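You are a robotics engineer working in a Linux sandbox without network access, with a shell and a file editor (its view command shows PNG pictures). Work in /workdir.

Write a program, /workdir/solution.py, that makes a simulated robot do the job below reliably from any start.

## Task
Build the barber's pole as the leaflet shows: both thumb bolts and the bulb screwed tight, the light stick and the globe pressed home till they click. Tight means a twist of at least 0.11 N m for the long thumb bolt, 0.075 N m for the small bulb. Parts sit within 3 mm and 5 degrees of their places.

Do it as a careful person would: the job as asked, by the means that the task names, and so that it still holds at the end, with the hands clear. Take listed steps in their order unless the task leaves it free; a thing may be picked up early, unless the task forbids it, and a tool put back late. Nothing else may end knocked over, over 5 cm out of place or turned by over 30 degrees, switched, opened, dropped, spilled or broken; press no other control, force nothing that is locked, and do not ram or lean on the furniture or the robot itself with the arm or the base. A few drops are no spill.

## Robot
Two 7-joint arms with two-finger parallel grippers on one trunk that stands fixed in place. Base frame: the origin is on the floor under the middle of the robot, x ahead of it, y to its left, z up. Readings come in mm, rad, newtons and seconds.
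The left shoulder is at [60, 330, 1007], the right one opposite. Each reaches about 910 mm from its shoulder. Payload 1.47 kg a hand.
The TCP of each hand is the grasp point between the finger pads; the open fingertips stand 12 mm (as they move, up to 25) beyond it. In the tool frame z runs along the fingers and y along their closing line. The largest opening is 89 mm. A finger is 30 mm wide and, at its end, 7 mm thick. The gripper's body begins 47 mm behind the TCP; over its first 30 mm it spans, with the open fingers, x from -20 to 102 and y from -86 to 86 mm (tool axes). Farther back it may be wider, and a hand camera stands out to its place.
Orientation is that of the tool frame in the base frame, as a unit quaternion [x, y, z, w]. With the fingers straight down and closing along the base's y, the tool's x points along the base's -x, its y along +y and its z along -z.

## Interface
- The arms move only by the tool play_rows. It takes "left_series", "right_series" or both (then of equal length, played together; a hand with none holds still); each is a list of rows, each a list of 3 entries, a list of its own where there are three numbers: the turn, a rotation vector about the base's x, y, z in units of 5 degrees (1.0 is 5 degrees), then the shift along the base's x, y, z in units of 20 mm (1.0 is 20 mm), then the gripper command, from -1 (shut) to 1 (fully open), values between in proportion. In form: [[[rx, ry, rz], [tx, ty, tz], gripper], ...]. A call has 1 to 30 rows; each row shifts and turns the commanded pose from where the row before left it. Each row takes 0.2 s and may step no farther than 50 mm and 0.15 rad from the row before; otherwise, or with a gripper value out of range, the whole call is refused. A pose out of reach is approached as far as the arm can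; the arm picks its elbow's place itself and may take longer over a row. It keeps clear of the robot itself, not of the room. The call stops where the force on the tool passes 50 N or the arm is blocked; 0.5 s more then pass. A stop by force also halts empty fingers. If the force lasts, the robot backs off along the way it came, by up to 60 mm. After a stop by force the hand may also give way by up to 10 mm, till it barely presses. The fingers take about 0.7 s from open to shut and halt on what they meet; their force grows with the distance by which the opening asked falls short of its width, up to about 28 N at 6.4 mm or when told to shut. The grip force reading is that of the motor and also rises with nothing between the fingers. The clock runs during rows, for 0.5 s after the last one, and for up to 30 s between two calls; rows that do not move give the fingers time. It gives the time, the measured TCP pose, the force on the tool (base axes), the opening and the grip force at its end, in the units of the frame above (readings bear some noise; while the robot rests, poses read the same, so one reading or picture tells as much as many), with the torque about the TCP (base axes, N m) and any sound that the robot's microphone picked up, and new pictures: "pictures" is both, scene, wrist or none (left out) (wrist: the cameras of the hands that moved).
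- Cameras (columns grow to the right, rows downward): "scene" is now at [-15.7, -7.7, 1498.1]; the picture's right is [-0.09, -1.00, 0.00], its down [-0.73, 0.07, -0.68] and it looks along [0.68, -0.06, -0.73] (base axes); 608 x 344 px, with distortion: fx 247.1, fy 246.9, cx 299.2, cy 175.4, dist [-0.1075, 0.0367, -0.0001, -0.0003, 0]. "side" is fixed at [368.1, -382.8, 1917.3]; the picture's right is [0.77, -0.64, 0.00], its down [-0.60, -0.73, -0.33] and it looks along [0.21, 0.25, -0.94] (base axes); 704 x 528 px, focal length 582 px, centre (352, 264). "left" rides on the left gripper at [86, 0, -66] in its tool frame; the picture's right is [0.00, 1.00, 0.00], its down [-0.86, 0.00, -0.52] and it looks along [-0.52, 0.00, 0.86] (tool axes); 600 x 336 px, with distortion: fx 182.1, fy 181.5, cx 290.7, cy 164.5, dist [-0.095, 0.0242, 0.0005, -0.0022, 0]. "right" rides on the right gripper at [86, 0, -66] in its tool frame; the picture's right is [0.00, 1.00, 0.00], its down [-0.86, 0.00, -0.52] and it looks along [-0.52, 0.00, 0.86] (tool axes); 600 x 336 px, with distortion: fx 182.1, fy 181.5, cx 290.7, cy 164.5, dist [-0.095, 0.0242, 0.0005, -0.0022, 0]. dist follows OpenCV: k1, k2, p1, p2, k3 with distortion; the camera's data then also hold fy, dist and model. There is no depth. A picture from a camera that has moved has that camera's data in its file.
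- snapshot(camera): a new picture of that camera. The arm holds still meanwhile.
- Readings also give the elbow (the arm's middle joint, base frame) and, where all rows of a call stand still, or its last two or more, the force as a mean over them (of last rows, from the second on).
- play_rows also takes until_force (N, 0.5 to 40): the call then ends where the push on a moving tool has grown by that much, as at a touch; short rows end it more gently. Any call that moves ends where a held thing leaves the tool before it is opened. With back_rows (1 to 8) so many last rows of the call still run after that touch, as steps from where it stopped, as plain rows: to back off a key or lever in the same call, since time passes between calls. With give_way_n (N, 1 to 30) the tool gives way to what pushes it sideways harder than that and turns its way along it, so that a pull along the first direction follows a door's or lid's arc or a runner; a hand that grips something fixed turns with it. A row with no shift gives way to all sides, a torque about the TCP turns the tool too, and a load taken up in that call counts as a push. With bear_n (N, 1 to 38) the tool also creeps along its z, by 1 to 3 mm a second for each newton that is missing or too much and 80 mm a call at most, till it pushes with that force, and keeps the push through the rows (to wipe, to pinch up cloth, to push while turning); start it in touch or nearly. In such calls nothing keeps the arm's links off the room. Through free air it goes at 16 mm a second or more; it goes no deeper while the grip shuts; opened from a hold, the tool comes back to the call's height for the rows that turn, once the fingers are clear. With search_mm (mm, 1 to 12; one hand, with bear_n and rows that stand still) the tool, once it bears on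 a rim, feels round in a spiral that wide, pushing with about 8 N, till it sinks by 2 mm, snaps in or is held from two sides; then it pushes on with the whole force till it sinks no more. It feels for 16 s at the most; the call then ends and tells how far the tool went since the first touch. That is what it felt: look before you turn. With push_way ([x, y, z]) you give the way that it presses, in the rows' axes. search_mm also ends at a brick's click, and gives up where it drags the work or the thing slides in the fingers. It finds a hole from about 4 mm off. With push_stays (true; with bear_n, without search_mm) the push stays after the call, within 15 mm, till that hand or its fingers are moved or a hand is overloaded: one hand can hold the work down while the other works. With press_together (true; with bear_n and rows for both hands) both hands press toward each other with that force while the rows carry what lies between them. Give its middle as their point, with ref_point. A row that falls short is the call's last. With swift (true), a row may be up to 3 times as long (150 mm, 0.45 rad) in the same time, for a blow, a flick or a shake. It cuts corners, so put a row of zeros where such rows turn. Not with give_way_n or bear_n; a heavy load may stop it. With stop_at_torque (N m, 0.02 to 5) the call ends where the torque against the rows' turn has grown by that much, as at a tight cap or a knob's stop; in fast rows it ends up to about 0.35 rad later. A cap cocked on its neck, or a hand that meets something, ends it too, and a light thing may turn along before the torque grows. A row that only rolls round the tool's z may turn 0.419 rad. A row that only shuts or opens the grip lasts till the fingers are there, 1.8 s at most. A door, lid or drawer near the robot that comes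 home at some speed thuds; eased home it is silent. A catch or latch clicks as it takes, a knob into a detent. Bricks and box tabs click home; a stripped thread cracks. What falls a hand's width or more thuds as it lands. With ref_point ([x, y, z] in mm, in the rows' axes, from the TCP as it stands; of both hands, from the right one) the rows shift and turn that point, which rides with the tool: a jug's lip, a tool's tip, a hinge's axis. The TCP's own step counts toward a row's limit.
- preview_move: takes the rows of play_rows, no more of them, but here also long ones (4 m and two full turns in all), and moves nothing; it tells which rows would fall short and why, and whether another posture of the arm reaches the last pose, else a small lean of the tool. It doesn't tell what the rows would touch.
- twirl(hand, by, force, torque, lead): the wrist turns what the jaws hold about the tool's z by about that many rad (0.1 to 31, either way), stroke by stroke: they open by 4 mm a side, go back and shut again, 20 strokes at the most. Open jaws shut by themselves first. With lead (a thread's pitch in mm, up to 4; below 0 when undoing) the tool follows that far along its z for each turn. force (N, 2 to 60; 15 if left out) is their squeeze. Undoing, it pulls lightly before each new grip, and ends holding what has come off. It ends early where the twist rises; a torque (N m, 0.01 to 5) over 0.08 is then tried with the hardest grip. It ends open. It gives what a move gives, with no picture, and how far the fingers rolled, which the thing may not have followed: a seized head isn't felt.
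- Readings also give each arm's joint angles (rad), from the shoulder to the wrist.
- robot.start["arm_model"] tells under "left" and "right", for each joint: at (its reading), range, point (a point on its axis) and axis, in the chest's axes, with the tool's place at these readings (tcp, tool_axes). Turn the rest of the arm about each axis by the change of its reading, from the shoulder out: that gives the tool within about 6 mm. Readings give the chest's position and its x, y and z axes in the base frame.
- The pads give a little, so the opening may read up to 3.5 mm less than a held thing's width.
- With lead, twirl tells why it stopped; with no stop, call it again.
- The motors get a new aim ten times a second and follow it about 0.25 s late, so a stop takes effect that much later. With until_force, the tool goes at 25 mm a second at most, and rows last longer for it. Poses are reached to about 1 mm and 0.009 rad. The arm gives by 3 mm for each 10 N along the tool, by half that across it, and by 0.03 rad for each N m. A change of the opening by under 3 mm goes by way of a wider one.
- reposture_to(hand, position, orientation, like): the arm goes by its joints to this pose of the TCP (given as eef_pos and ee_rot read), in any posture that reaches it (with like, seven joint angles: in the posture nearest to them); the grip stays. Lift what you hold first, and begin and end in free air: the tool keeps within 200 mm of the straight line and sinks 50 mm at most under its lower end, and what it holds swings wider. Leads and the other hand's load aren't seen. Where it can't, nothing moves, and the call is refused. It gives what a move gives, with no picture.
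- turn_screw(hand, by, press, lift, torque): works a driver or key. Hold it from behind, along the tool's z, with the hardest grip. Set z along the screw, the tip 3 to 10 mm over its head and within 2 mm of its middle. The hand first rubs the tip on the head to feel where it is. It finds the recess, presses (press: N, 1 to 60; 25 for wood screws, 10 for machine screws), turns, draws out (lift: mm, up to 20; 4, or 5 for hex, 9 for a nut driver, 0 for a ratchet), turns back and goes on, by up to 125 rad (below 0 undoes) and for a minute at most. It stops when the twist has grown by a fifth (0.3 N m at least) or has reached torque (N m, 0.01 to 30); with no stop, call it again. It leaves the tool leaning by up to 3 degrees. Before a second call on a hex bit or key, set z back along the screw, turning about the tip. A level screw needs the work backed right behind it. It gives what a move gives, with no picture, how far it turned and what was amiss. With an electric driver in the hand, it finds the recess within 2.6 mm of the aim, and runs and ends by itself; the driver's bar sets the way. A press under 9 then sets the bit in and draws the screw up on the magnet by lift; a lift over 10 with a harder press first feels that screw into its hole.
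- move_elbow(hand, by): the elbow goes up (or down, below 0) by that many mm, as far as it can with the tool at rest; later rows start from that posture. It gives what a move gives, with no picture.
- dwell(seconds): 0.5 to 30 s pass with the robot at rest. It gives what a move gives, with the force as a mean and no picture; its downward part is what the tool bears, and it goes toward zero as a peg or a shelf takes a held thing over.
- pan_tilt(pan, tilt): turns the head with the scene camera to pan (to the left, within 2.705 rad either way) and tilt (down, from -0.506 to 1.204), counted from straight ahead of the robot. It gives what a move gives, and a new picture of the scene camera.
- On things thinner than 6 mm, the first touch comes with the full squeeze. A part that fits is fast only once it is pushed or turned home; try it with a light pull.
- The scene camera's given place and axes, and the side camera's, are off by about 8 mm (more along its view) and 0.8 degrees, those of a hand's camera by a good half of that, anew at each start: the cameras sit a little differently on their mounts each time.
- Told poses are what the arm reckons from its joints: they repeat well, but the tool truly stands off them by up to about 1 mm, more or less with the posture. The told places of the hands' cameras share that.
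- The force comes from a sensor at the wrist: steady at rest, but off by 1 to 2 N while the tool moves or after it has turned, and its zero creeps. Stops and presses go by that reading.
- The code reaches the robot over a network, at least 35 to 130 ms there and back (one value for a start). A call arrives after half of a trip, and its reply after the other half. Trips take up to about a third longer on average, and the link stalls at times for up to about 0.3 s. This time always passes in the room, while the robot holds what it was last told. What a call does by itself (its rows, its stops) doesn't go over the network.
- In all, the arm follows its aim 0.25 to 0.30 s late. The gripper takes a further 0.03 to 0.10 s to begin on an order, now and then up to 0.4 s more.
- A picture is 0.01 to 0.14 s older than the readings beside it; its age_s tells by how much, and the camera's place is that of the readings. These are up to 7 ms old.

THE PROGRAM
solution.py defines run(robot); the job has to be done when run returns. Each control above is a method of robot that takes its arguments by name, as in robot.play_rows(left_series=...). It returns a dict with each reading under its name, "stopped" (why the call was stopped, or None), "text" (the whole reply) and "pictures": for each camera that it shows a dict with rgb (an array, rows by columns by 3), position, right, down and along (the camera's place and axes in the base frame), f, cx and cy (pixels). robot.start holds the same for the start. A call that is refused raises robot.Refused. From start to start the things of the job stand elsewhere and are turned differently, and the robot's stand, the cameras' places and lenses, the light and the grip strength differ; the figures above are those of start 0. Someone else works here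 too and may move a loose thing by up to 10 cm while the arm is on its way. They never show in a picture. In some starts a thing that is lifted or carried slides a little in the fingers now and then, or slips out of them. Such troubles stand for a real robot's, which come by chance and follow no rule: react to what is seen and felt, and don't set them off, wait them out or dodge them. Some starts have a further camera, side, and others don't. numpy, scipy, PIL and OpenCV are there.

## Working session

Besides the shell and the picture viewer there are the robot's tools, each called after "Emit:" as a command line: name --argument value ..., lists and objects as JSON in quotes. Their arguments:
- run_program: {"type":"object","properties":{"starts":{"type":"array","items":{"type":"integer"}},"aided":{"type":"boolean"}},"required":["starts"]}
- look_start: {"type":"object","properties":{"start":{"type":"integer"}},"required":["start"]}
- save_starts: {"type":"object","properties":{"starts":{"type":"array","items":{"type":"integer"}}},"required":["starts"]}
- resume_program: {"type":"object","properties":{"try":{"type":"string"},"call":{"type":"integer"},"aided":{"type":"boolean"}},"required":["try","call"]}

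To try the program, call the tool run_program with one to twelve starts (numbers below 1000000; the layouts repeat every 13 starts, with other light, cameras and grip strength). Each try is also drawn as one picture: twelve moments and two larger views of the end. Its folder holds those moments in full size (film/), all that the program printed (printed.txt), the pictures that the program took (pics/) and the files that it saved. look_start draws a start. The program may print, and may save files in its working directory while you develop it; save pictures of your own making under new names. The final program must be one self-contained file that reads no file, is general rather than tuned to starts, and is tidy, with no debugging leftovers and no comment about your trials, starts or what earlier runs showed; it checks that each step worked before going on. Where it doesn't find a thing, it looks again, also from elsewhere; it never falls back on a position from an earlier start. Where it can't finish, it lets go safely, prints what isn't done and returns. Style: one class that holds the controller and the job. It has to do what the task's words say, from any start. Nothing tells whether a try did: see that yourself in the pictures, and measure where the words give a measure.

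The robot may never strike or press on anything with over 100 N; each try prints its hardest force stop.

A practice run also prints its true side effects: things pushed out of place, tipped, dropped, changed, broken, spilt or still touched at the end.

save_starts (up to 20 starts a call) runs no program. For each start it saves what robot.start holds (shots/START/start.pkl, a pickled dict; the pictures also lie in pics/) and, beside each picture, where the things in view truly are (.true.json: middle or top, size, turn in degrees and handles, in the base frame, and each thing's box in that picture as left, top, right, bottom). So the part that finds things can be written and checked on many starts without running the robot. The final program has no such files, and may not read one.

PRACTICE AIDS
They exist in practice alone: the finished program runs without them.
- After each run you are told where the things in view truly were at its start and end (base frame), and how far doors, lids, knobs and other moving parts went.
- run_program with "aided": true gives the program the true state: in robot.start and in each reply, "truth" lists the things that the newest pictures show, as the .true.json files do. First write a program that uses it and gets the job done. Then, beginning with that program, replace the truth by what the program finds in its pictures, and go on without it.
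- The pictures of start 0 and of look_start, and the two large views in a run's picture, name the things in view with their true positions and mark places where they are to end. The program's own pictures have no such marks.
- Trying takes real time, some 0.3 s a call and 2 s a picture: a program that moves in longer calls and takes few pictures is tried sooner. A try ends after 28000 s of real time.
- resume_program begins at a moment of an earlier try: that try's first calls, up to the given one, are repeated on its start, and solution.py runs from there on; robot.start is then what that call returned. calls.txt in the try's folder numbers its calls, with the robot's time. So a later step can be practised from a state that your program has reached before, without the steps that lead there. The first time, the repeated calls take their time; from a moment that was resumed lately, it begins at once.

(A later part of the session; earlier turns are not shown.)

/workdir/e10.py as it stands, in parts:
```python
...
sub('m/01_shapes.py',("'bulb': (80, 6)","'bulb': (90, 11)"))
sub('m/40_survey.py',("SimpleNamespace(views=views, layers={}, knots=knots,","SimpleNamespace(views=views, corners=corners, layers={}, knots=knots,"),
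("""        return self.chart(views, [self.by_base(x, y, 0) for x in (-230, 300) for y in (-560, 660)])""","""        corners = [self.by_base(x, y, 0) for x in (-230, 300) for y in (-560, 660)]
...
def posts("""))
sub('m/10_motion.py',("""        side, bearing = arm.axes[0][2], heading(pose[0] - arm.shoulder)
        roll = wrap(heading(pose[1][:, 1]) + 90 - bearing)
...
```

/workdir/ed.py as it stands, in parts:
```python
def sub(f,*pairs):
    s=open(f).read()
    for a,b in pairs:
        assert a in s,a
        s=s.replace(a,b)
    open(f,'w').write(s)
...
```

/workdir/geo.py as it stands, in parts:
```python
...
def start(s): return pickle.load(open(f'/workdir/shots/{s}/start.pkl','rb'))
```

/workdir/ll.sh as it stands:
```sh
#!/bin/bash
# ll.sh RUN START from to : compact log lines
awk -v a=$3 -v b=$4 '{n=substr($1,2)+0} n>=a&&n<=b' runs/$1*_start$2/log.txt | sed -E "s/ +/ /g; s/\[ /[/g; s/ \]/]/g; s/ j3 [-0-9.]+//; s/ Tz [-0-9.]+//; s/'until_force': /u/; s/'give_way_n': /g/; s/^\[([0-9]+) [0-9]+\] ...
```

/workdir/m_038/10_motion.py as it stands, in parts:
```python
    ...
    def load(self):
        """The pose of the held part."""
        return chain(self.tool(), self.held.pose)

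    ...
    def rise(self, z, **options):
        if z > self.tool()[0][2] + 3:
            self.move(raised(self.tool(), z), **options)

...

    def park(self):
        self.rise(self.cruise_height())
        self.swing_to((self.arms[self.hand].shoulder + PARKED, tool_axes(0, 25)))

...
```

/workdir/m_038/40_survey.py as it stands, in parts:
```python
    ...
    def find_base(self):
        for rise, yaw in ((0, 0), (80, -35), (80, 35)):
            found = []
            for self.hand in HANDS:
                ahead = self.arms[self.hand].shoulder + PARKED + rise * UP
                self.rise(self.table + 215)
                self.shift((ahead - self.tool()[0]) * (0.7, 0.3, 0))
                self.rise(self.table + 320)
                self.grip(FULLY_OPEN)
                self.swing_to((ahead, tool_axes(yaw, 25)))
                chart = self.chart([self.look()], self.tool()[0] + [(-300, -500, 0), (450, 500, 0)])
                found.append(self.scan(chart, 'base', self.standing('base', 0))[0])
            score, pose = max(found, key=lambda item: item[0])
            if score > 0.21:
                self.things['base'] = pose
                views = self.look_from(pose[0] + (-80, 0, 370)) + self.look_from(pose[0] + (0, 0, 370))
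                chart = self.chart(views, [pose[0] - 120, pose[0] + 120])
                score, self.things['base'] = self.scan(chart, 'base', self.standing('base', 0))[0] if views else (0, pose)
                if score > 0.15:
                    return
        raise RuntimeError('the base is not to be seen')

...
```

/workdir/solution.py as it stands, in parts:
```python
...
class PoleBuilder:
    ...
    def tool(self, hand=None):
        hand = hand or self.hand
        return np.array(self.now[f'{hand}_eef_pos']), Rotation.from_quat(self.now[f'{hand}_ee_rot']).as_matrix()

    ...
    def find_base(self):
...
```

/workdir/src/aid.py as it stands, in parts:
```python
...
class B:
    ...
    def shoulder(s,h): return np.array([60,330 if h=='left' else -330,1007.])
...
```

```bash
cd /workdir; bash ll.sh 040 196 200 306 130 | grep -v "^[0-9]* l \[" ; ls runs/024_start43/pics | grep scene | head -4
```

```text
200 l {u3} [695.9 -37.5 902.6] F [-0.1 -0.3 0.7] gap 37.2 24.0 foot [0.1 0.3 54.6] STOP
203 l {u3} [695 -38.7 902.8] F [0.3 0 0.2] gap 37.2 24.2 foot [-0.5 -1.1 54.8] STOP
206 l {u3} [695.3 -36.2 902.6] F [0.8 -0.4 0.9] gap 37.2 23.9 foot [0.3 0.8 54.7] STOP
209 l {u3} [695.5 -37.8 902.6] F [0.4 -0.2 0.5] gap 37.2 23.4 foot [-0.4 0.2 54.6] STOP
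212 l {u3} [696.9 -38.1 902.6] F [0 0 0.4] gap 37.2 24.3 foot [1 -0.3 54.6] STOP
215 l {u3} [698.1 -37.7 902.4] F [0.1 -0.1 0.6] gap 37.2 24.0 foot [2 0.3 54.4] STOP
218 l {u3} [697.6 -36.9 902.5] F [0.2 -1.4 0.2] gap 37.2 23.5 foot [1.6 0.6 54.5] STOP
221 l {u3} [697 -36.3 902.6] F [0.8 -2.5 -0.8] gap 37.2 24.1 foot [1.3 0.9 54.6] STOP
224 l {u3} [695 -35.5 903] F [-0.1 -2 0.8] gap 37.2 23.7 foot [-0.6 1.9 55] STOP
227 l {u3} [693.5 -36.4 903.1] F [1.7 -0.7 1.1] gap 37.2 24.2 foot [-1.6 1.3 55.1] STOP
230 l {u3} [693.5 -37.6 903] F [0.9 -0.1 0.2] gap 37.2 24.1 foot [-2 0.3 55] STOP
233 l {u3} [694.4 -39 903.1] F [0.6 0.6 0.5] gap 37.2 24.1 foot [-1 -1 55.1] STOP
236 l {u3} [695.1 -39.7 902.9] F [0.8 1.1 0.8] gap 37.2 24.1 foot [-0.3 -1.6 54.9] STOP
239 l {u3} [695.6 -39.9 902.6] F [0.2 0.5 0.4] gap 37.2 23.9 foot [-0.1 -1.8 54.6] STOP
242 l {u3} [695.7 -37.9 902.6] F [0.2 0.1 0.7] gap 37.2 23.8 foot [-0 0 54.6] STOP
242 walls drum 1.93 [700.9 -40.7 794.2] tilt [-0.1 -0.1] yaw -10.1 
244 l {u10} [645 -8.1 1040.8] F [0.1 0 -0.3] gap 37.2 23.4 foot [-51.3 29.9 192.8] 
248 l {u10} [624.3 309.4 920.5] F [-0.2 0 -0.4] gap 37.2 23.9 foot [-70 349.9 72.5] 
249 l {u3} [624.5 309.2 854.6] F [-0.1 0 0.1] gap 37.2 23.7 foot [-69.8 349.8 6.6] STOP
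249 sag drum 6.57 [630 308.8 746.2] tilt [0.2 0] yaw 17.7 
253 l {u10} [644.8 -8.3 1047.4] F [0 -0.2 -0.2] gap 37.2 24.1 foot [-51.5 30.1 192.8] 
254 hold drum 0.20 [642.1 -10.2 932.5] tilt [1.8 0.5] yaw -10.0 
254 pole base 0.46 [699.9 -40.7 739.6] tilt [0 0] yaw 1.7 
254 mouth base 0.00 [700.8 -40.3 739.6] tilt [0 0] yaw 0.7 
255 l {u5} [700.3 -39.7 1045.6] F [0 0.1 -0.3] gap 37.2 23.8 foot [0.9 -1.4 191] 
256 l {u3} [700.5 -39.6 1038.6] F [0.1 0 -0.3] gap 37.2 23.8 foot [1.1 -1.1 184] 
257 l {u3} [699.4 -39.8 1035.3] F [0.1 0.2 -0.2] gap 37.2 24.0 foot [0 -1.5 180.7] 
258 l {u3} [699.4 -38.8 1029.9] F [-0.1 0 -0.2] gap 37.2 23.5 foot [0 -0.3 175.3] 
259 l {u3} [700 -39.7 920.1] F [-0.1 0 -0.3] gap 37.2 23.7 foot [0.6 -1.2 65.5] 
260 l {u3} [700.1 -39.6 917.9] F [0 0.1 0.4] gap 37.2 23.9 foot [0.7 -1.1 63.3] STOP
263 l {u3} [701.1 -39.4 917.9] F [0.1 0.1 0.5] gap 37.2 23.9 foot [2 -1 63.3] STOP
266 l {u3} [699 -39.4 917.7] F [0 0 0.5] gap 37.2 23.5 foot [-0.3 -0.9 63.1] STOP
269 l {u3} [701.1 -38.5 917.5] F [-0.2 0.1 0.6] gap 37.2 24.0 foot [2 -0.1 62.9] STOP
272 l {u3} [699 -40.5 917.8] F [0 0.1 0] gap 37.2 23.6 foot [-0.4 -2 63.2] STOP
275 l {u3} [700.4 -38.5 917.7] F [0 0.2 0.1] gap 37.2 23.4 foot [1 -0 63.1] STOP
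278 l {u3} [700.3 -40.6 917.6] F [0 0 0.5] gap 37.2 24.3 foot [0.9 -2.3 63] STOP
281 l {u3} [702 -40.7 917.5] F [0.1 0 0.6] gap 37.2 23.8 foot [2.9 -2.3 62.9] STOP
284 l {u3} [702.2 -40 917.5] F [-0.1 0 0.8] gap 37.2 23.5 foot [2.5 -1.7 62.9] STOP
287 l {u3} [701.4 -38.2 917.5] F [-0.1 0 0.4] gap 37.2 23.3 foot [2.1 0.3 62.9] STOP
290 l {u3} [700.5 -37.3 917.4] F [0.1 0 0.7] gap 37.2 23.8 foot [1.1 1.2 62.8] STOP
293 l {u3} [699.7 -37.3 917.5] F [-0.2 -0.1 0.1] gap 37.2 23.8 foot [0.3 1.2 62.9] STOP
296 l {u3} [698.7 -39.1 917.3] F [-0.3 -0.1 0.3] gap 37.2 23.4 foot [-0.7 -0.6 62.7] STOP
299 l {u3} [697.7 -40.4 902.3] F [-0.2 0 0.5] gap 37.2 23.7 foot [-1.7 -2.1 47.7] STOP
303  l repo [584 26.9 1001.3] F [-0.1 -0.2 0.2] gap 42.5 0.1 
306 pole base 0.58 [700.3 -39.9 739.6] tilt [0 0] yaw 0.7 
306 seat drum dz 1.3 0.67 [701 -38.9 788.9] tilt [-0.3 -0.3] yaw 0.2 
306 RESULT ok drum 1
306 PLAN bush left lean 30 take -30 put -30 2.4s None cant 0 w38
000_scene.json
000_scene.png
006_scene.json
006_scene.png
```

Emit:
look_start --start 196

```text
t: 0.0
left_eef_pos: [498.8, 98.8, 1012.4]
left_ee_rot: [0.0, 1.0, 0.0, 0.001]
left_force: [0.0, 0.0, 0.0]
left_torque: [0.0, 0.0, 0.0]
left_finger_gap: 88.8
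left_finger_force: 0.1
left_joint angles: [0.122, 0.066, 0.374, 1.836, -0.026, 1.243, -2.637]
left_elbow: [126.1, 303.0, 1296.3]
right_eef_pos: [563.9, -296.2, 992.9]
right_ee_rot: [0.0, 1.0, 0.0, 0.001]
right_force: [0.0, 0.0, 0.0]
right_torque: [0.0, 0.0, 0.0]
right_finger_gap: 88.8
right_finger_force: 0.1
right_joint angles: [1.967, -0.716, -1.524, 1.798, -0.723, 1.429, -2.56]
right_elbow: [181.9, -485.0, 1230.1]
chest position: [0.1, 0.1, 1007.0]
chest axes: [[1.0, 0.0, 0.0], [0.0, 1.0, 0.0], [0.0, 0.0, 1.0]]
head pan, tilt: [-0.014, 0.813]
pictures: runs/041_start196/pics/000_scene.png, runs/041_start196/pics/000_right.png, runs/041_start196/pics/000_left.png, runs/041_start196/pics/000_side.png
```

```bash
cd /workdir && python - <<'E'
import cv2,numpy as np,pickle,glob
a=[cv2.imread(f) for f in ('runs/041_start196/pics/000_side.png','runs/024_start43/pics/006_scene.png','runs/041_start196/pics/000_right.png')]
a=[cv2.resize(i,(int(i.shape[1]*520/i.shape[0]),520)) for i in a]
top=np.hstack(a[:2]); bot=np.zeros_like(top); bot[:,:a[2].shape[1]]=a[2]
cv2.imwrite('v/a.png',np.vstack([top,bot]))
for k in sorted(int(d.split('/')[1]) for d in glob.glob('shots/*')):
    s=pickle.load(open(f'shots/{k}/start.pkl','rb'))
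    print(k,k%13,np.round(s['right_eef_pos']),np.round(s['right_elbow']),np.round(s['right_joint angles'][:3],1),'|',np.round(s['left_eef_pos']),np.round(s['left_elbow']))
E
```

```text
0 0 [ 287. -660. 1024.] [ 107. -274. 1296.] [-1.8 -0.4  0.7] | [ 384.   76. 1056.] [  49.  341. 1304.]
1 1 [ 395. -243. 1098.] [  24. -443. 1280.] [ 1.  -0.6 -0.6] | [ 452.  102. 1025.] [  83.  315. 1303.]
2 2 [ 433. -249. 1096.] [  50. -429. 1288.] [ 1.1 -0.5 -0.7] | [ 376.  111. 1072.] [  50.  387. 1299.]
3 3 [ 437. -299.  989.] [  43. -457. 1276.] [ 1.1 -0.5 -0.9] | [ 384.   76. 1098.] [  53.  342. 1304.]
4 4 [ 384. -533. 1098.] [  49. -273. 1299.] [-1.  -0.3  0.4] | [ 387.  -57. 1098.] [ 116.  268. 1293.]
5 5 [ 253. -551. 1058.] [ -45. -247. 1273.] [-0.7 -0.6 -0.1] | [ 431.  168. 1015.] [  50.  355. 1303.]
6 6 [ 314. -639. 1073.] [   0. -352. 1298.] [-0.1 -0.3 -0.6] | [ 440.  144. 1060.] [  64.  347. 1304.]
7 7 [ 372. -275. 1088.] [  -5. -462. 1266.] [ 0.9 -0.7 -0.5] | [ 451.  106. 1036.] [  80.  317. 1304.]
8 8 [ 385. -307. 1086.] [   5. -481. 1257.] [ 1.  -0.7 -0.6] | [ 390.   33. 1050.] [  69.  315. 1304.]
9 9 [ 421. -191. 1059.] [  82. -448. 1279.] [ 1.4 -0.5 -0.8] | [ 378.  104. 1080.] [  37.  359. 1302.]
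10 10 [ 473. -297.  990.] [  78. -452. 1278.] [ 1.3 -0.5 -1.1] | [ 437.  151. 1066.] [  94.  403. 1294.]
11 11 [ 266. -540. 1099.] [ -35. -246. 1276.] [-0.7 -0.6 -0. ] | [ 430.  168. 1037.] [  48.  357. 1303.]
12 12 [ 397. -239. 1083.] [  20. -433. 1283.] [ 1.  -0.5 -0.5] | [ 375.  111. 1068.] [  43.  378. 1300.]
13 0 [ 435. -268.  990.] [  68. -483. 1262.] [ 1.3 -0.6 -1. ] | [ 382.   90. 1070.] [  50.  358. 1303.]
14 1 [ 251. -553. 1126.] [ -40. -258. 1278.] [-0.7 -0.6 -0.1] | [ 446.  121. 1025.] [  75.  331. 1304.]
15 2 [ 601. -249.  996.] [ 193. -372. 1270.] [-0.6  0.4  0.9] | [ 434.  159. 1068.] [  53.  352. 1304.]
16 3 [ 460. -301. 1047.] [  55. -434. 1286.] [ 1.1 -0.4 -0.9] | [ 376.  110. 1084.] [  51.  385. 1299.]
17 4 [ 321. -492. 1076.] [-1.000e+00 -2.170e+02  1.276e+03] [-1.  -0.6  0.3] | [ 390.  -35. 1098.] [ 107.  280. 1297.]
18 5 [ 253. -552. 1128.] [ -40. -259. 1278.] [-0.7 -0.6 -0.1] | [ 377.  105. 1086.] [  37.  361. 1302.]
19 6 [ 502. -329. 1016.] [  86. -425. 1288.] [ 1.3 -0.4 -1.2] | [ 491.   98. 1035.] [ 116.  302. 1298.]
20 7 [ 245. -558. 1161.] [  67. -370. 1302.] [ 0.1 -0.1 -0.9] | [ 388.  560. 1090.] [  50.  302. 1303.]
21 8 [ 532. -350. 1016.] [ 124. -225. 1278.] [-1.7 -0.4  1.4] | [ 450.  106. 1030.] [  80.  317. 1304.]
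22 9 [ 262. -544. 1100.] [ -27. -238. 1277.] [-0.8 -0.6  0. ] | [ 438.  148. 1004.] [  63.  343. 1304.]
23 10 [ 410. -215. 1053.] [  42. -432. 1286.] [ 1.1 -0.5 -0.6] | [ 488.  215. 1001.] [ 138.  456. 1265.]
24 11 [ 424. -184. 1039.] [  83. -441. 1282.] [ 1.4 -0.5 -0.8] | [ 370.  127. 1097.] [  44.  398. 1296.]
25 12 [ 262. -543. 1068.] [ -38. -242. 1274.] [-0.8 -0.6 -0. ] | [ 440.  146. 1031.] [  62.  344. 1304.]
26 0 [ 288. -659. 1054.] [  42. -310. 1303.] [-0.9 -0.3 -0. ] | [ 503.   95. 1006.] [ 132.  302. 1294.]
27 1 [ 251. -553.  968.] [   2. -212. 1274.] [-1.  -0.6  0.2] | [ 439.  147. 1060.] [  60.  345. 1304.]
28 2 [ 267. -538. 1143.] [ -27. -252. 1281.] [-0.7 -0.6 -0. ] | [ 436.  154. 1056.] [  56.  349. 1304.]
29 3 [ 419. -195. 1047.] [  49. -407. 1294.] [ 1.1 -0.4 -0.6] | [ 382.  569. 1088.] [  48.  304. 1303.]
30 4 [  69. -730. 1037.] [  61. -304. 1303.] [-1.6 -0.3  0. ] | [ 390.  -37. 1085.] [ 106.  280. 1297.]
31 5 [ 253. -551. 1050.] [ -33. -236. 1273.] [-0.8 -0.6 -0. ] | [ 440.  143. 1009.] [ 103.  402. 1293.]
32 6 [ 376. -270. 1066.] [  -5. -458. 1268.] [ 0.9 -0.6 -0.5] | [ 383.   84. 1096.] [  48.  346. 1304.]
```

View /workdir/v/a.png

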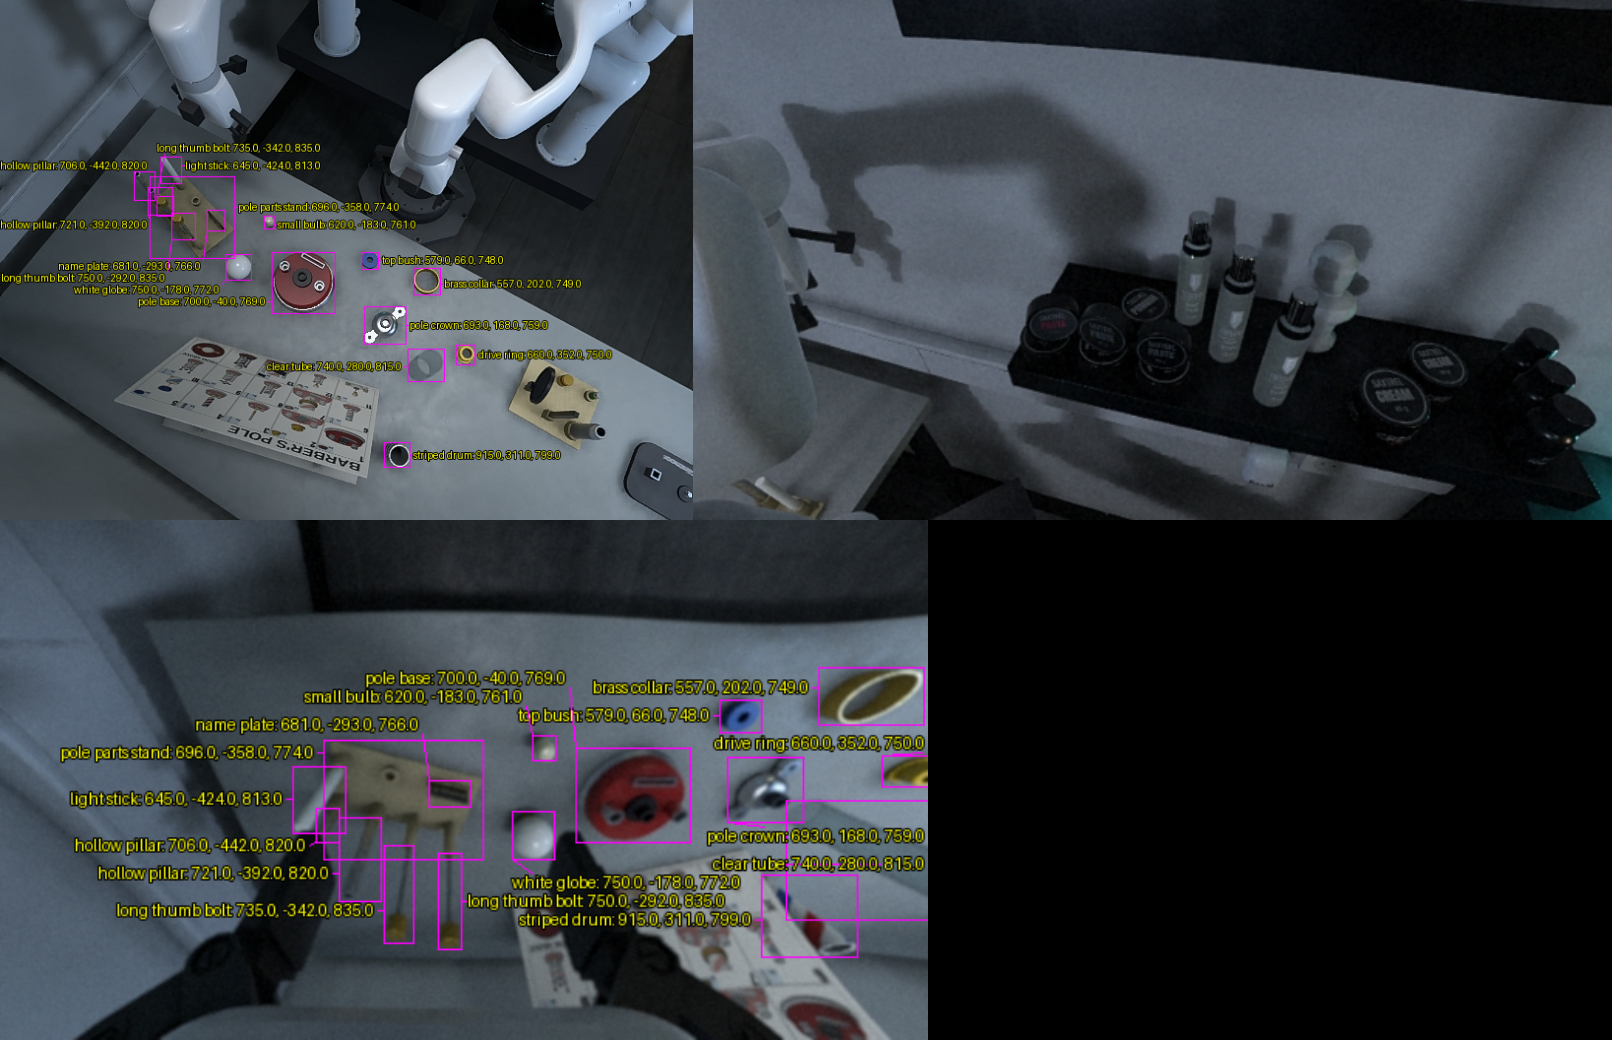

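Emit:
save_starts --starts '[196,198,200,201,202,203,204,205,206,207,208,209,210,211,212,213,214,215,216,217]'

```text
shots/196: start.pkl, pics/000_scene.true.json, pics/000_right.true.json, pics/000_left.true.json, pics/000_side.true.json
shots/198: start.pkl, pics/000_scene.true.json, pics/000_right.true.json, pics/000_left.true.json, pics/000_side.true.json
shots/200: start.pkl, pics/000_scene.true.json, pics/000_right.true.json, pics/000_left.true.json, pics/000_side.true.json
shots/201: start.pkl, pics/000_scene.true.json, pics/000_right.true.json, pics/000_left.true.json, pics/000_side.true.json
shots/202: start.pkl, pics/000_scene.true.json, pics/000_right.true.json, pics/000_left.true.json, pics/000_side.true.json
shots/203: start.pkl, pics/000_scene.true.json, pics/000_right.true.json, pics/000_left.true.json, pics/000_side.true.json
shots/204: start.pkl, pics/000_scene.true.json, pics/000_right.true.json, pics/000_left.true.json, pics/000_side.true.json
shots/205: start.pkl, pics/000_scene.true.json, pics/000_right.true.json, pics/000_left.true.json, pics/000_side.true.json
shots/206: start.pkl, pics/000_scene.true.json, pics/000_right.true.json, pics/000_left.true.json, pics/000_side.true.json
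shots/207: start.pkl, pics/000_scene.true.json, pics/000_right.true.json, pics/000_left.true.json, pics/000_side.true.json
shots/208: start.pkl, pics/000_scene.true.json, pics/000_right.true.json, pics/000_left.true.json, pics/000_side.true.json
shots/209: start.pkl, pics/000_scene.true.json, pics/000_right.true.json, pics/000_left.true.json, pics/000_side.true.json
shots/210: start.pkl, pics/000_scene.true.json, pics/000_right.true.json, pics/000_left.true.json, pics/000_side.true.json
shots/211: start.pkl, pics/000_scene.true.json, pics/000_right.true.json, pics/000_left.true.json, pics/000_side.true.json
shots/212: start.pkl, pics/000_scene.true.json, pics/000_right.true.json, pics/000_left.true.json, pics/000_side.true.json
shots/213: start.pkl, pics/000_scene.true.json, pics/000_right.true.json, pics/000_left.true.json, pics/000_side.true.json
shots/214: start.pkl, pics/000_scene.true.json, pics/000_right.true.json, pics/000_left.true.json, pics/000_side.true.json
shots/215: start.pkl, pics/000_scene.true.json, pics/000_right.true.json, pics/000_left.true.json, pics/000_side.true.json
shots/216: start.pkl, pics/000_scene.true.json, pics/000_right.true.json, pics/000_left.true.json, pics/000_side.true.json
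shots/217: start.pkl, pics/000_scene.true.json, pics/000_right.true.json, pics/000_left.true.json, pics/000_side.true.json
```

```bash
cd /workdir && python - <<'E'
import numpy as np,pickle,glob
np.set_printoptions(suppress=True)
for k in sorted(int(d.split('/')[1]) for d in glob.glob('shots/*')):
    if k<100: continue
    s=pickle.load(open(f'shots/{k}/start.pkl','rb'))
    print(k,k%13,np.round(s['right_eef_pos']),np.round(s['right_elbow']),np.round(s['right_joint angles'][:3],1),'|',np.round(s['left_elbow']))
E
cat > first.py <<'E'

np.set_printoptions(precision=1,suppress=True,linewidth=200)
class Dev(PoleBuilder):
    ims=[]
    def call(s,control,**k):
        super().call(control,**k)
        if s.hand=='right':
            print(control,s.tool()[0],s.now['right_elbow'],np.array(s.now['right_joint angles']),s.now['stopped']); s.shot()
    def shot(s): s.ims.append(s.robot.snapshot(camera='scene')['pictures']['scene']['rgb'])
    def scan(s,*a):
        if s.hand=='right': raise StopIteration
        s.shot()
        return [(0,0)]
def run(robot):
    b=Dev(robot); robot.pan_tilt(pan=-1.5,tilt=0.6); b.shot()
    try: b.find_base()
    except StopIteration: pass
    cv2.imwrite('shelf.png',np.hstack([(255*(i[40:320,120:480,::-1]/255)**.6).astype('uint8') for i in b.ims]))
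E
cat m/*.py first.py > solution.py
```

```text
196 1 [ 564. -296.  993.] [ 182. -485. 1230.] [ 2.  -0.7 -1.5] | [ 126.  303. 1296.]
198 3 [ 540. -358. 1049.] [ 131. -236. 1280.] [-1.8 -0.4  1.5] | [  76.  320. 1304.]
200 5 [ 253. -552. 1080.] [ -30. -237. 1275.] [-0.8 -0.6 -0. ] | [  50.  353. 1304.]
201 6 [ 315. -640.  989.] [  72. -296. 1302.] [-1.3 -0.3  0.4] | [  92.  310. 1302.]
202 7 [ 470. -235.  994.] [  83. -406. 1294.] [ 1.3 -0.3 -1. ] | [  53.  352. 1304.]
203 8 [ 420. -329. 1008.] [  18. -186. 1264.] [-1.  -0.6  0.8] | [  48.  342. 1304.]
204 9 [ 405. -223. 1030.] [  42. -449. 1280.] [ 1.1 -0.5 -0.7] | [  62.  343. 1304.]
205 10 [ 259. -545. 1052.] [ -13. -218. 1273.] [-1.  -0.6  0.1] | [  75.  330. 1304.]
206 11 [ 401. -231. 1054.] [  22. -428. 1286.] [ 0.9 -0.5 -0.5] | [  39.  358. 1303.]
207 12 [ 394. -244. 1094.] [  17. -436. 1282.] [ 1.  -0.5 -0.5] | [  79.  328. 1304.]
208 0 [ 455. -348. 1053.] [  49. -217. 1282.] [-1.1 -0.5  0.9] | [  67.  320. 1304.]
209 1 [ 395. -243. 1087.] [  18. -435. 1282.] [ 1.  -0.5 -0.5] | [ 136.  303. 1293.]
210 2 [ 406. -223. 1079.] [  43. -443. 1282.] [ 1.1 -0.5 -0.6] | [  38.  365. 1302.]
211 3 [ 386. -255. 1055.] [   6. -447. 1275.] [ 0.9 -0.6 -0.5] | [  76.  331. 1304.]
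212 4 [  68. -730. 1013.] [  56. -306. 1304.] [-1.5 -0.3 -0. ] | [ 143.  271. 1287.]
213 5 [ 390. -249. 1098.] [  20. -448. 1277.] [ 1.  -0.6 -0.6] | [  38.  413. 1292.]
214 6 [ 314. -640. 1097.] [   7. -348. 1299.] [-0.2 -0.3 -0.6] | [  79.  328. 1304.]
215 7 [ 452. -330. 1037.] [  37. -229. 1286.] [-1.  -0.5  0.8] | [  81.  317. 1304.]
216 8 [ 480. -342. 1045.] [  67. -236. 1289.] [-1.2 -0.4  1. ] | [ 115.  293. 1297.]
217 9 [ 439. -244. 1000.] [  63. -441. 1283.] [ 1.2 -0.5 -0.9] | [  72.  334. 1304.]
```

Emit:
run_program --starts '[196]'

```text
start 196: the program ran to its end; ended at 15 s after 14 calls; force stops 0; side effects: paste was pushed out of place; paste was pushed out of place; picture: runs/043_start196/film.png
truly, at the start (base frame, mm): drive ring middle [660.0, 352.0, 750.0], turned 75.0 degrees; striped drum middle [915.0, 311.0, 799.0], turned -173.0 degrees; top bush middle [579.0, 66.0, 748.0], turned 120.0 degrees; clear tube middle [740.0, 280.0, 815.0], turned 66.0 degrees; brass collar middle [557.0, 202.0, 749.0], turned 122.0 degrees; hollow pillar middle [721.0, -392.0, 820.0], turned -106.0 degrees; hollow pillar middle [706.0, -442.0, 820.0], turned -106.0 degrees; pole crown middle [693.0, 168.0, 759.0], turned 161.0 degrees; name plate middle [681.0, -293.0, 766.0], turned -106.0 degrees; light stick middle [645.0, -424.0, 813.0], turned -106.0 degrees; long thumb bolt middle [750.0, -292.0, 835.0], turned -106.0 degrees; long thumb bolt middle [735.0, -342.0, 835.0], turned -106.0 degrees; small bulb middle [620.0, -183.0, 761.0], turned -99.0 degrees; white globe middle [750.0, -178.0, 772.0], turned -9.0 degrees; pole parts stand middle [696.0, -358.0, 774.0], turned -106.0 degrees; pole base middle [700.0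, -40.0, 769.0], turned -90.0 degrees
truly, at the end (base frame, mm): drive ring middle [660.0, 352.0, 750.0], turned 75.0 degrees; striped drum middle [915.0, 311.0, 799.0], turned -173.0 degrees; top bush middle [579.0, 66.0, 748.0], turned 120.0 degrees; clear tube middle [740.0, 280.0, 815.0], turned 66.0 degrees; brass collar middle [557.0, 202.0, 749.0], turned 122.0 degrees; hollow pillar middle [721.0, -392.0, 820.0], turned -106.0 degrees; hollow pillar middle [706.0, -442.0, 820.0], turned -106.0 degrees; pole crown middle [693.0, 168.0, 759.0], turned 161.0 degrees; name plate middle [681.0, -293.0, 766.0], turned -106.0 degrees; light stick middle [645.0, -424.0, 813.0], turned -106.0 degrees; long thumb bolt middle [750.0, -292.0, 835.0], turned -106.0 degrees; long thumb bolt middle [735.0, -342.0, 835.0], turned -106.0 degrees; small bulb middle [620.0, -183.0, 761.0], turned -99.0 degrees; white globe middle [750.0, -178.0, 772.0], turned -9.0 degrees; pop screen middle [660.0, 496.0, 824.0], turned -90.0 degrees; pole parts stand middle [696.0, -358.0, 774.0], turned -106.0 degrees
play_rows [ 526.  -306.3  993. ] [145.9, -501.0, 1235.3] [ 1.8 -0.7 -1.4  2.  -0.7  1.4 -2.5] None
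play_rows [ 526.4 -306.2 1059.6] [144.1, -486.1, 1245.9] [ 1.8 -0.7 -1.3  1.8 -0.6  1.6 -2.6] None
reposture_to [ 510.  -329.9 1087.3] [-14.1, -329.9, 1295.0] [-0.  -0.4  0.   2.3 -0.   0.9  0. ] None
```

View /workdir/runs/043_start196/shelf.png

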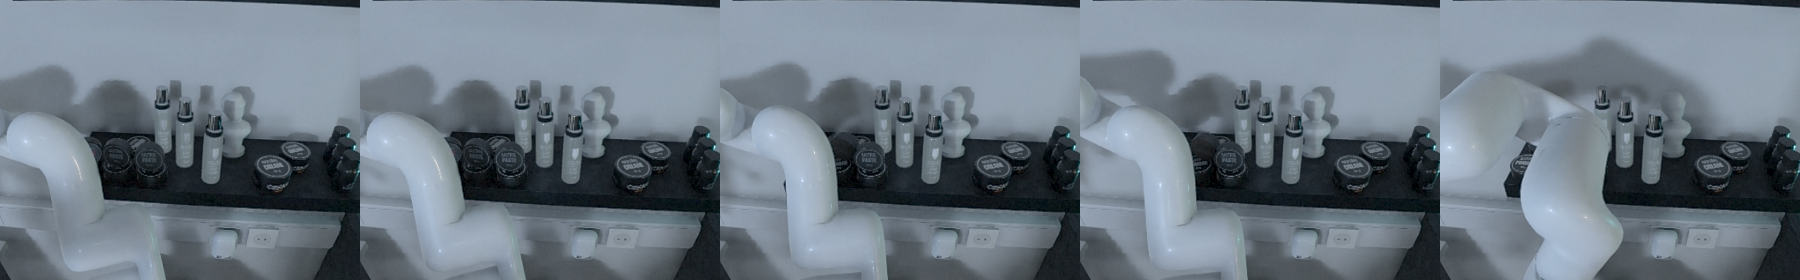

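```bash
cd /workdir && python - <<'E'
from ed import *
sub('m/10_motion.py',("""    def park(self):
""","""    def tuck_elbow(self):
        \"\"\"Bring an elbow up that sticks out to the side, where it could meet the furniture.\"\"\"
        if abs(self.now[f'{self.hand}_elbow'][1]) > abs(self.arms[self.hand].shoulder[1]) + 60:
            with suppress(self.robot.Refused):
                self.call('move_elbow', hand=self.hand, by=80)

    def park(self):
"""))
sub('m/40_survey.py',("""                self.rise(self.table + 215)
""","""                self.tuck_elbow()
                self.rise(self.table + 215)
"""))
E
cat m/*.py first.py > solution.py
```

```text
(no output)
```

Emit:
run_program --starts '[196,8,13,10]'

```text
start 196: the program ran to its end; ended at 16 s after 16 calls; force stops 0; side effects: none; picture: runs/044_start196/film.png
truly, at the start (base frame, mm): drive ring middle [660.0, 352.0, 750.0], turned 75.0 degrees; striped drum middle [915.0, 311.0, 799.0], turned -173.0 degrees; top bush middle [579.0, 66.0, 748.0], turned 120.0 degrees; clear tube middle [740.0, 280.0, 815.0], turned 66.0 degrees; brass collar middle [557.0, 202.0, 749.0], turned 122.0 degrees; hollow pillar middle [721.0, -392.0, 820.0], turned -106.0 degrees; hollow pillar middle [706.0, -442.0, 820.0], turned -106.0 degrees; pole crown middle [693.0, 168.0, 759.0], turned 161.0 degrees; name plate middle [681.0, -293.0, 766.0], turned -106.0 degrees; light stick middle [645.0, -424.0, 813.0], turned -106.0 degrees; long thumb bolt middle [750.0, -292.0, 835.0], turned -106.0 degrees; long thumb bolt middle [735.0, -342.0, 835.0], turned -106.0 degrees; small bulb middle [620.0, -183.0, 761.0], turned -99.0 degrees; white globe middle [750.0, -178.0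, 772.0], turned -9.0 degrees; pole parts stand middle [696.0, -358.0, 774.0], turned -106.0 degrees; pole base middle [700.0, -40.0, 769.0], turned -90.0 degrees
truly, at the end (base frame, mm): drive ring middle [660.0, 352.0, 750.0], turned 75.0 degrees; striped drum middle [915.0, 311.0, 799.0], turned -173.0 degrees; top bush middle [579.0, 66.0, 748.0], turned 120.0 degrees; clear tube middle [740.0, 280.0, 815.0], turned 66.0 degrees; brass collar middle [557.0, 202.0, 749.0], turned 122.0 degrees; hollow pillar middle [721.0, -392.0, 820.0], turned -106.0 degrees; hollow pillar middle [706.0, -442.0, 820.0], turned -106.0 degrees; pole crown middle [693.0, 168.0, 759.0], turned 161.0 degrees; name plate middle [681.0, -293.0, 766.0], turned -106.0 degrees; light stick middle [645.0, -424.0, 813.0], turned -106.0 degrees; long thumb bolt middle [750.0, -292.0, 835.0], turned -106.0 degrees; long thumb bolt middle [735.0, -342.0, 835.0], turned -106.0 degrees; small bulb middle [620.0, -183.0, 761.0], turned -99.0 degrees; white globe middle [750.0, -178.0, 772.0], turned -9.0 degrees; pop screen middle [660.0, 496.0, 824.0], turned -90.0 degrees; pole parts stand middle [696.0, -358.0, 774.0], turned -106.0 degrees
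move_elbow [ 563.8 -296.   992.6] [148.9, -384.0, 1286.3] [ 2.1 -0.3 -1.9  1.8 -0.3  1.2 -2.9] None
play_rows [ 526.9 -306.4  993.2] [108.1, -361.1, 1298.9] [ 1.5 -0.1 -1.3  2.  -0.1  1.2 -3. ] None
play_rows [ 526.2 -306.3 1059.6] [103.8, -373.0, 1298.0] [ 1.4 -0.2 -1.3  1.8 -0.2  1.4 -3. ] None
reposture_to [ 510.  -329.8 1087.1] [-12.8, -329.9, 1296.0] [ 0.  -0.4 -0.   2.3  0.   0.9  0. ] None

start 8: the program ran to its end; ended at 17 s after 14 calls; force stops 0; side effects: none; picture: runs/044_start8/film.png
truly, at the start (base frame, mm): drive ring middle [579.0, -52.0, 750.0], turned 124.0 degrees; striped drum middle [671.0, 75.0, 799.0], turned -165.0 degrees; top bush middle [632.0, 313.0, 748.0], turned 13.0 degrees; clear tube middle [789.0, 328.0, 815.0], turned 11.0 degrees; brass collar middle [621.0, 223.0, 749.0], turned -20.0 degrees; hollow pillar middle [691.0, -316.0, 820.0], turned -90.0 degrees; hollow pillar middle [690.0, -368.0, 820.0], turned -90.0 degrees; pole crown middle [576.0, 84.0, 759.0], turned -85.0 degrees; name plate middle [625.0, -232.0, 766.0], turned -90.0 degrees; light stick middle [626.0, -368.0, 813.0], turned -90.0 degrees; long thumb bolt middle [691.0, -212.0, 835.0], turned -90.0 degrees; long thumb bolt middle [691.0, -264.0, 835.0], turned -90.0 degrees; small bulb middle [807.0, -365.0, 761.0], turned -154.0 degrees; white globe middle [548.0, -191.0, 772.0], turned 63.0 degrees; pole parts stand middle [658.0, -290.0, 774.0], turned -90.0 degrees; pole base middle [700.0, -90.0, 769.0], turned -90.0 degrees
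truly, at the end (base frame, mm): drive ring middle [579.0, -52.0, 750.0], turned 124.0 degrees; striped drum middle [671.0, 75.0, 799.0], turned -165.0 degrees; top bush middle [632.0, 313.0, 748.0], turned 13.0 degrees; clear tube middle [789.0, 328.0, 815.0], turned 11.0 degrees; brass collar middle [621.0, 223.0, 749.0], turned -20.0 degrees; hollow pillar middle [691.0, -316.0, 820.0], turned -90.0 degrees; hollow pillar middle [690.0, -368.0, 820.0], turned -90.0 degrees; pole crown middle [576.0, 84.0, 759.0], turned -85.0 degrees; name plate middle [625.0, -232.0, 766.0], turned -90.0 degrees; light stick middle [626.0, -368.0, 813.0], turned -90.0 degrees; long thumb bolt middle [691.0, -212.0, 835.0], turned -90.0 degrees; long thumb bolt middle [691.0, -264.0, 835.0], turned -90.0 degrees; small bulb middle [807.0, -365.0, 761.0], turned -154.0 degrees; white globe middle [548.0, -191.0, 772.0], turned 63.0 degrees; pop screen middle [660.0, 446.0, 824.0], turned -90.0 degrees; square post middle [690.0, 504.0, 819.0], turned -90.0 degrees
move_elbow [ 385.6 -306.9 1086.3] [-26.9, -399.1, 1283.0] [ 0.5 -0.5 -0.3  2.2 -0.2  1.5 -2.9] None
play_rows [ 473.5 -314.4 1086.3] [51.2, -362.0, 1302.9] [ 0.5 -0.2 -0.4  1.9 -0.1  1.4 -3. ] None
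reposture_to [ 509.8 -330.5 1087.5] [-13.9, -328.0, 1295.0] [-0.  -0.4  0.   2.3  0.   0.9 -0. ] None

start 13: the program ran to its end; ended at 17 s after 15 calls; force stops 0; side effects: none; picture: runs/044_start13/film.png
truly, at the start (base frame, mm): drive ring middle [808.0, 61.0, 750.0], turned -63.0 degrees; striped drum middle [782.0, 293.0, 799.0], turned 36.0 degrees; top bush middle [585.0, 223.0, 748.0], turned 89.0 degrees; clear tube middle [571.0, 105.0, 815.0], turned 90.0 degrees; brass collar middle [579.0, 309.0, 749.0], turned 114.0 degrees; hollow pillar middle [714.0, -345.0, 820.0], turned -77.0 degrees; hollow pillar middle [726.0, -395.0, 820.0], turned -77.0 degrees; pole crown middle [573.0, -36.0, 759.0], turned -82.0 degrees; name plate middle [631.0, -278.0, 766.0], turned -77.0 degrees; light stick middle [664.0, -410.0, 813.0], turned -77.0 degrees; long thumb bolt middle [691.0, -243.0, 835.0], turned -77.0 degrees; long thumb bolt middle [703.0, -294.0, 835.0], turned -77.0 degrees; small bulb middle [588.0, -164.0, 761.0], turned -116.0 degrees; white globe middle [743.0, -527.0, 772.0], turned 67.0 degrees; pole parts stand middle [676.0, -327.0, 774.0], turned -77.0 degrees; pole base middle [700.0, -90.0, 769.0], turned -90.0 degrees
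truly, at the end (base frame, mm): drive ring middle [808.0, 61.0, 750.0], turned -63.0 degrees; striped drum middle [782.0, 293.0, 799.0], turned 36.0 degrees; top bush middle [585.0, 223.0, 748.0], turned 89.0 degrees; clear tube middle [571.0, 105.0, 815.0], turned 90.0 degrees; brass collar middle [579.0, 309.0, 749.0], turned 114.0 degrees; hollow pillar middle [714.0, -345.0, 820.0], turned -77.0 degrees; hollow pillar middle [726.0, -395.0, 820.0], turned -77.0 degrees; pole crown middle [573.0, -36.0, 759.0], turned -82.0 degrees; name plate middle [631.0, -278.0, 766.0], turned -77.0 degrees; light stick middle [664.0, -410.0, 813.0], turned -77.0 degrees; long thumb bolt middle [691.0, -243.0, 835.0], turned -77.0 degrees; long thumb bolt middle [703.0, -294.0, 835.0], turned -77.0 degrees; small bulb middle [588.0, -164.0, 761.0], turned -116.0 degrees; white globe middle [743.0, -527.0, 772.0], turned 67.0 degrees; pop screen middle [660.0, 446.0, 824.0], turned -90.0 degrees; square post middle [690.0, 504.0, 819.0], turned -90.0 degrees
move_elbow [ 435.1 -267.6  989.6] [31.0, -388.0, 1297.0] [ 0.7 -0.4 -0.5  2.3 -0.2  1.2 -2.8] None
play_rows [ 487.6 -286.4  989.8] [72.9, -357.1, 1302.9] [ 0.7 -0.2 -0.6  2.1 -0.1  1.2 -3. ] None
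play_rows [ 487.2 -286.2 1059.5] [66.0, -360.9, 1303.0] [ 0.7 -0.2 -0.6  2.  -0.1  1.4 -2.9] None
reposture_to [ 509.3 -330.1 1086.4] [-15.1, -331.0, 1294.9] [ 0.  -0.4 -0.   2.3 -0.   0.9  0. ] None

start 10: the program ran to its end; ended at 18 s after 16 calls; force stops 0; side effects: none; picture: runs/044_start10/film.png
truly, at the start (base frame, mm): drive ring middle [586.0, 307.0, 750.0], turned 97.0 degrees; striped drum middle [719.0, 345.0, 799.0], turned -14.0 degrees; top bush middle [817.0, -1.0, 748.0], turned 34.0 degrees; clear tube middle [590.0, 396.0, 815.0], turned 109.0 degrees; brass collar middle [588.0, 189.0, 749.0], turned 75.0 degrees; hollow pillar middle [749.0, -257.0, 820.0], turned -119.0 degrees; hollow pillar middle [724.0, -302.0, 820.0], turned -119.0 degrees; pole crown middle [726.0, 153.0, 759.0], turned 164.0 degrees; name plate middle [731.0, -152.0, 766.0], turned -119.0 degrees; light stick middle [667.0, -272.0, 813.0], turned -119.0 degrees; long thumb bolt middle [799.0, -166.0, 835.0], turned -119.0 degrees; long thumb bolt middle [774.0, -211.0, 835.0], turned -119.0 degrees; small bulb middle [607.0, -436.0, 761.0], turned 21.0 degrees; white globe middle [589.0, -332.0, 772.0], turned -179.0 degrees; pole parts stand middle [732.0, -218.0, 774.0], turned -119.0 degrees; pole base middle [700.0, 10.0, 769.0], turned -90.0 degrees
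truly, at the end (base frame, mm): drive ring middle [586.0, 307.0, 750.0], turned 97.0 degrees; striped drum middle [719.0, 345.0, 799.0], turned -14.0 degrees; top bush middle [817.0, -1.0, 748.0], turned 34.0 degrees; clear tube middle [590.0, 396.0, 815.0], turned 109.0 degrees; brass collar middle [588.0, 189.0, 749.0], turned 75.0 degrees; hollow pillar middle [749.0, -257.0, 820.0], turned -119.0 degrees; hollow pillar middle [724.0, -302.0, 820.0], turned -119.0 degrees; pole crown middle [726.0, 153.0, 759.0], turned 164.0 degrees; name plate middle [731.0, -152.0, 766.0], turned -119.0 degrees; light stick middle [667.0, -272.0, 813.0], turned -119.0 degrees; long thumb bolt middle [799.0, -166.0, 835.0], turned -119.0 degrees; long thumb bolt middle [774.0, -211.0, 835.0], turned -119.0 degrees; small bulb middle [607.0, -436.0, 761.0], turned 21.0 degrees; white globe middle [589.0, -332.0, 772.0], turned -179.0 degrees; pop screen middle [660.0, 546.0, 824.0], turned -90.0 degrees; pomade tin middle [132.0, -500.0, 1119.0], turned 180.0 degrees
move_elbow [ 473.3 -296.3  990.1] [57.8, -365.0, 1302.9] [ 0.7 -0.2 -0.5  2.2 -0.1  1.2 -3. ] None
play_rows [ 499.6 -306.6  990.7] [80.9, -350.1, 1303.1] [ 0.6 -0.1 -0.6  2.1 -0.1  1.2 -3. ] None
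play_rows [ 498.7 -306.7 1059.5] [73.9, -354.1, 1303.0] [ 0.6 -0.2 -0.5  1.9 -0.1  1.4 -3. ] None
reposture_to [ 510.2 -330.  1087.5] [-14.0, -331.0, 1295.0] [ 0.  -0.4 -0.   2.3 -0.   0.9  0. ] None
```

```bash
cd /workdir && cat m/*.py dev.py > solution.py && python -c "import solution" && rm -rf m_044 && cp -r m m_044 && df -h . | tail -1
```

```text
/dev/vda        252G   19G   63G  23% /
```

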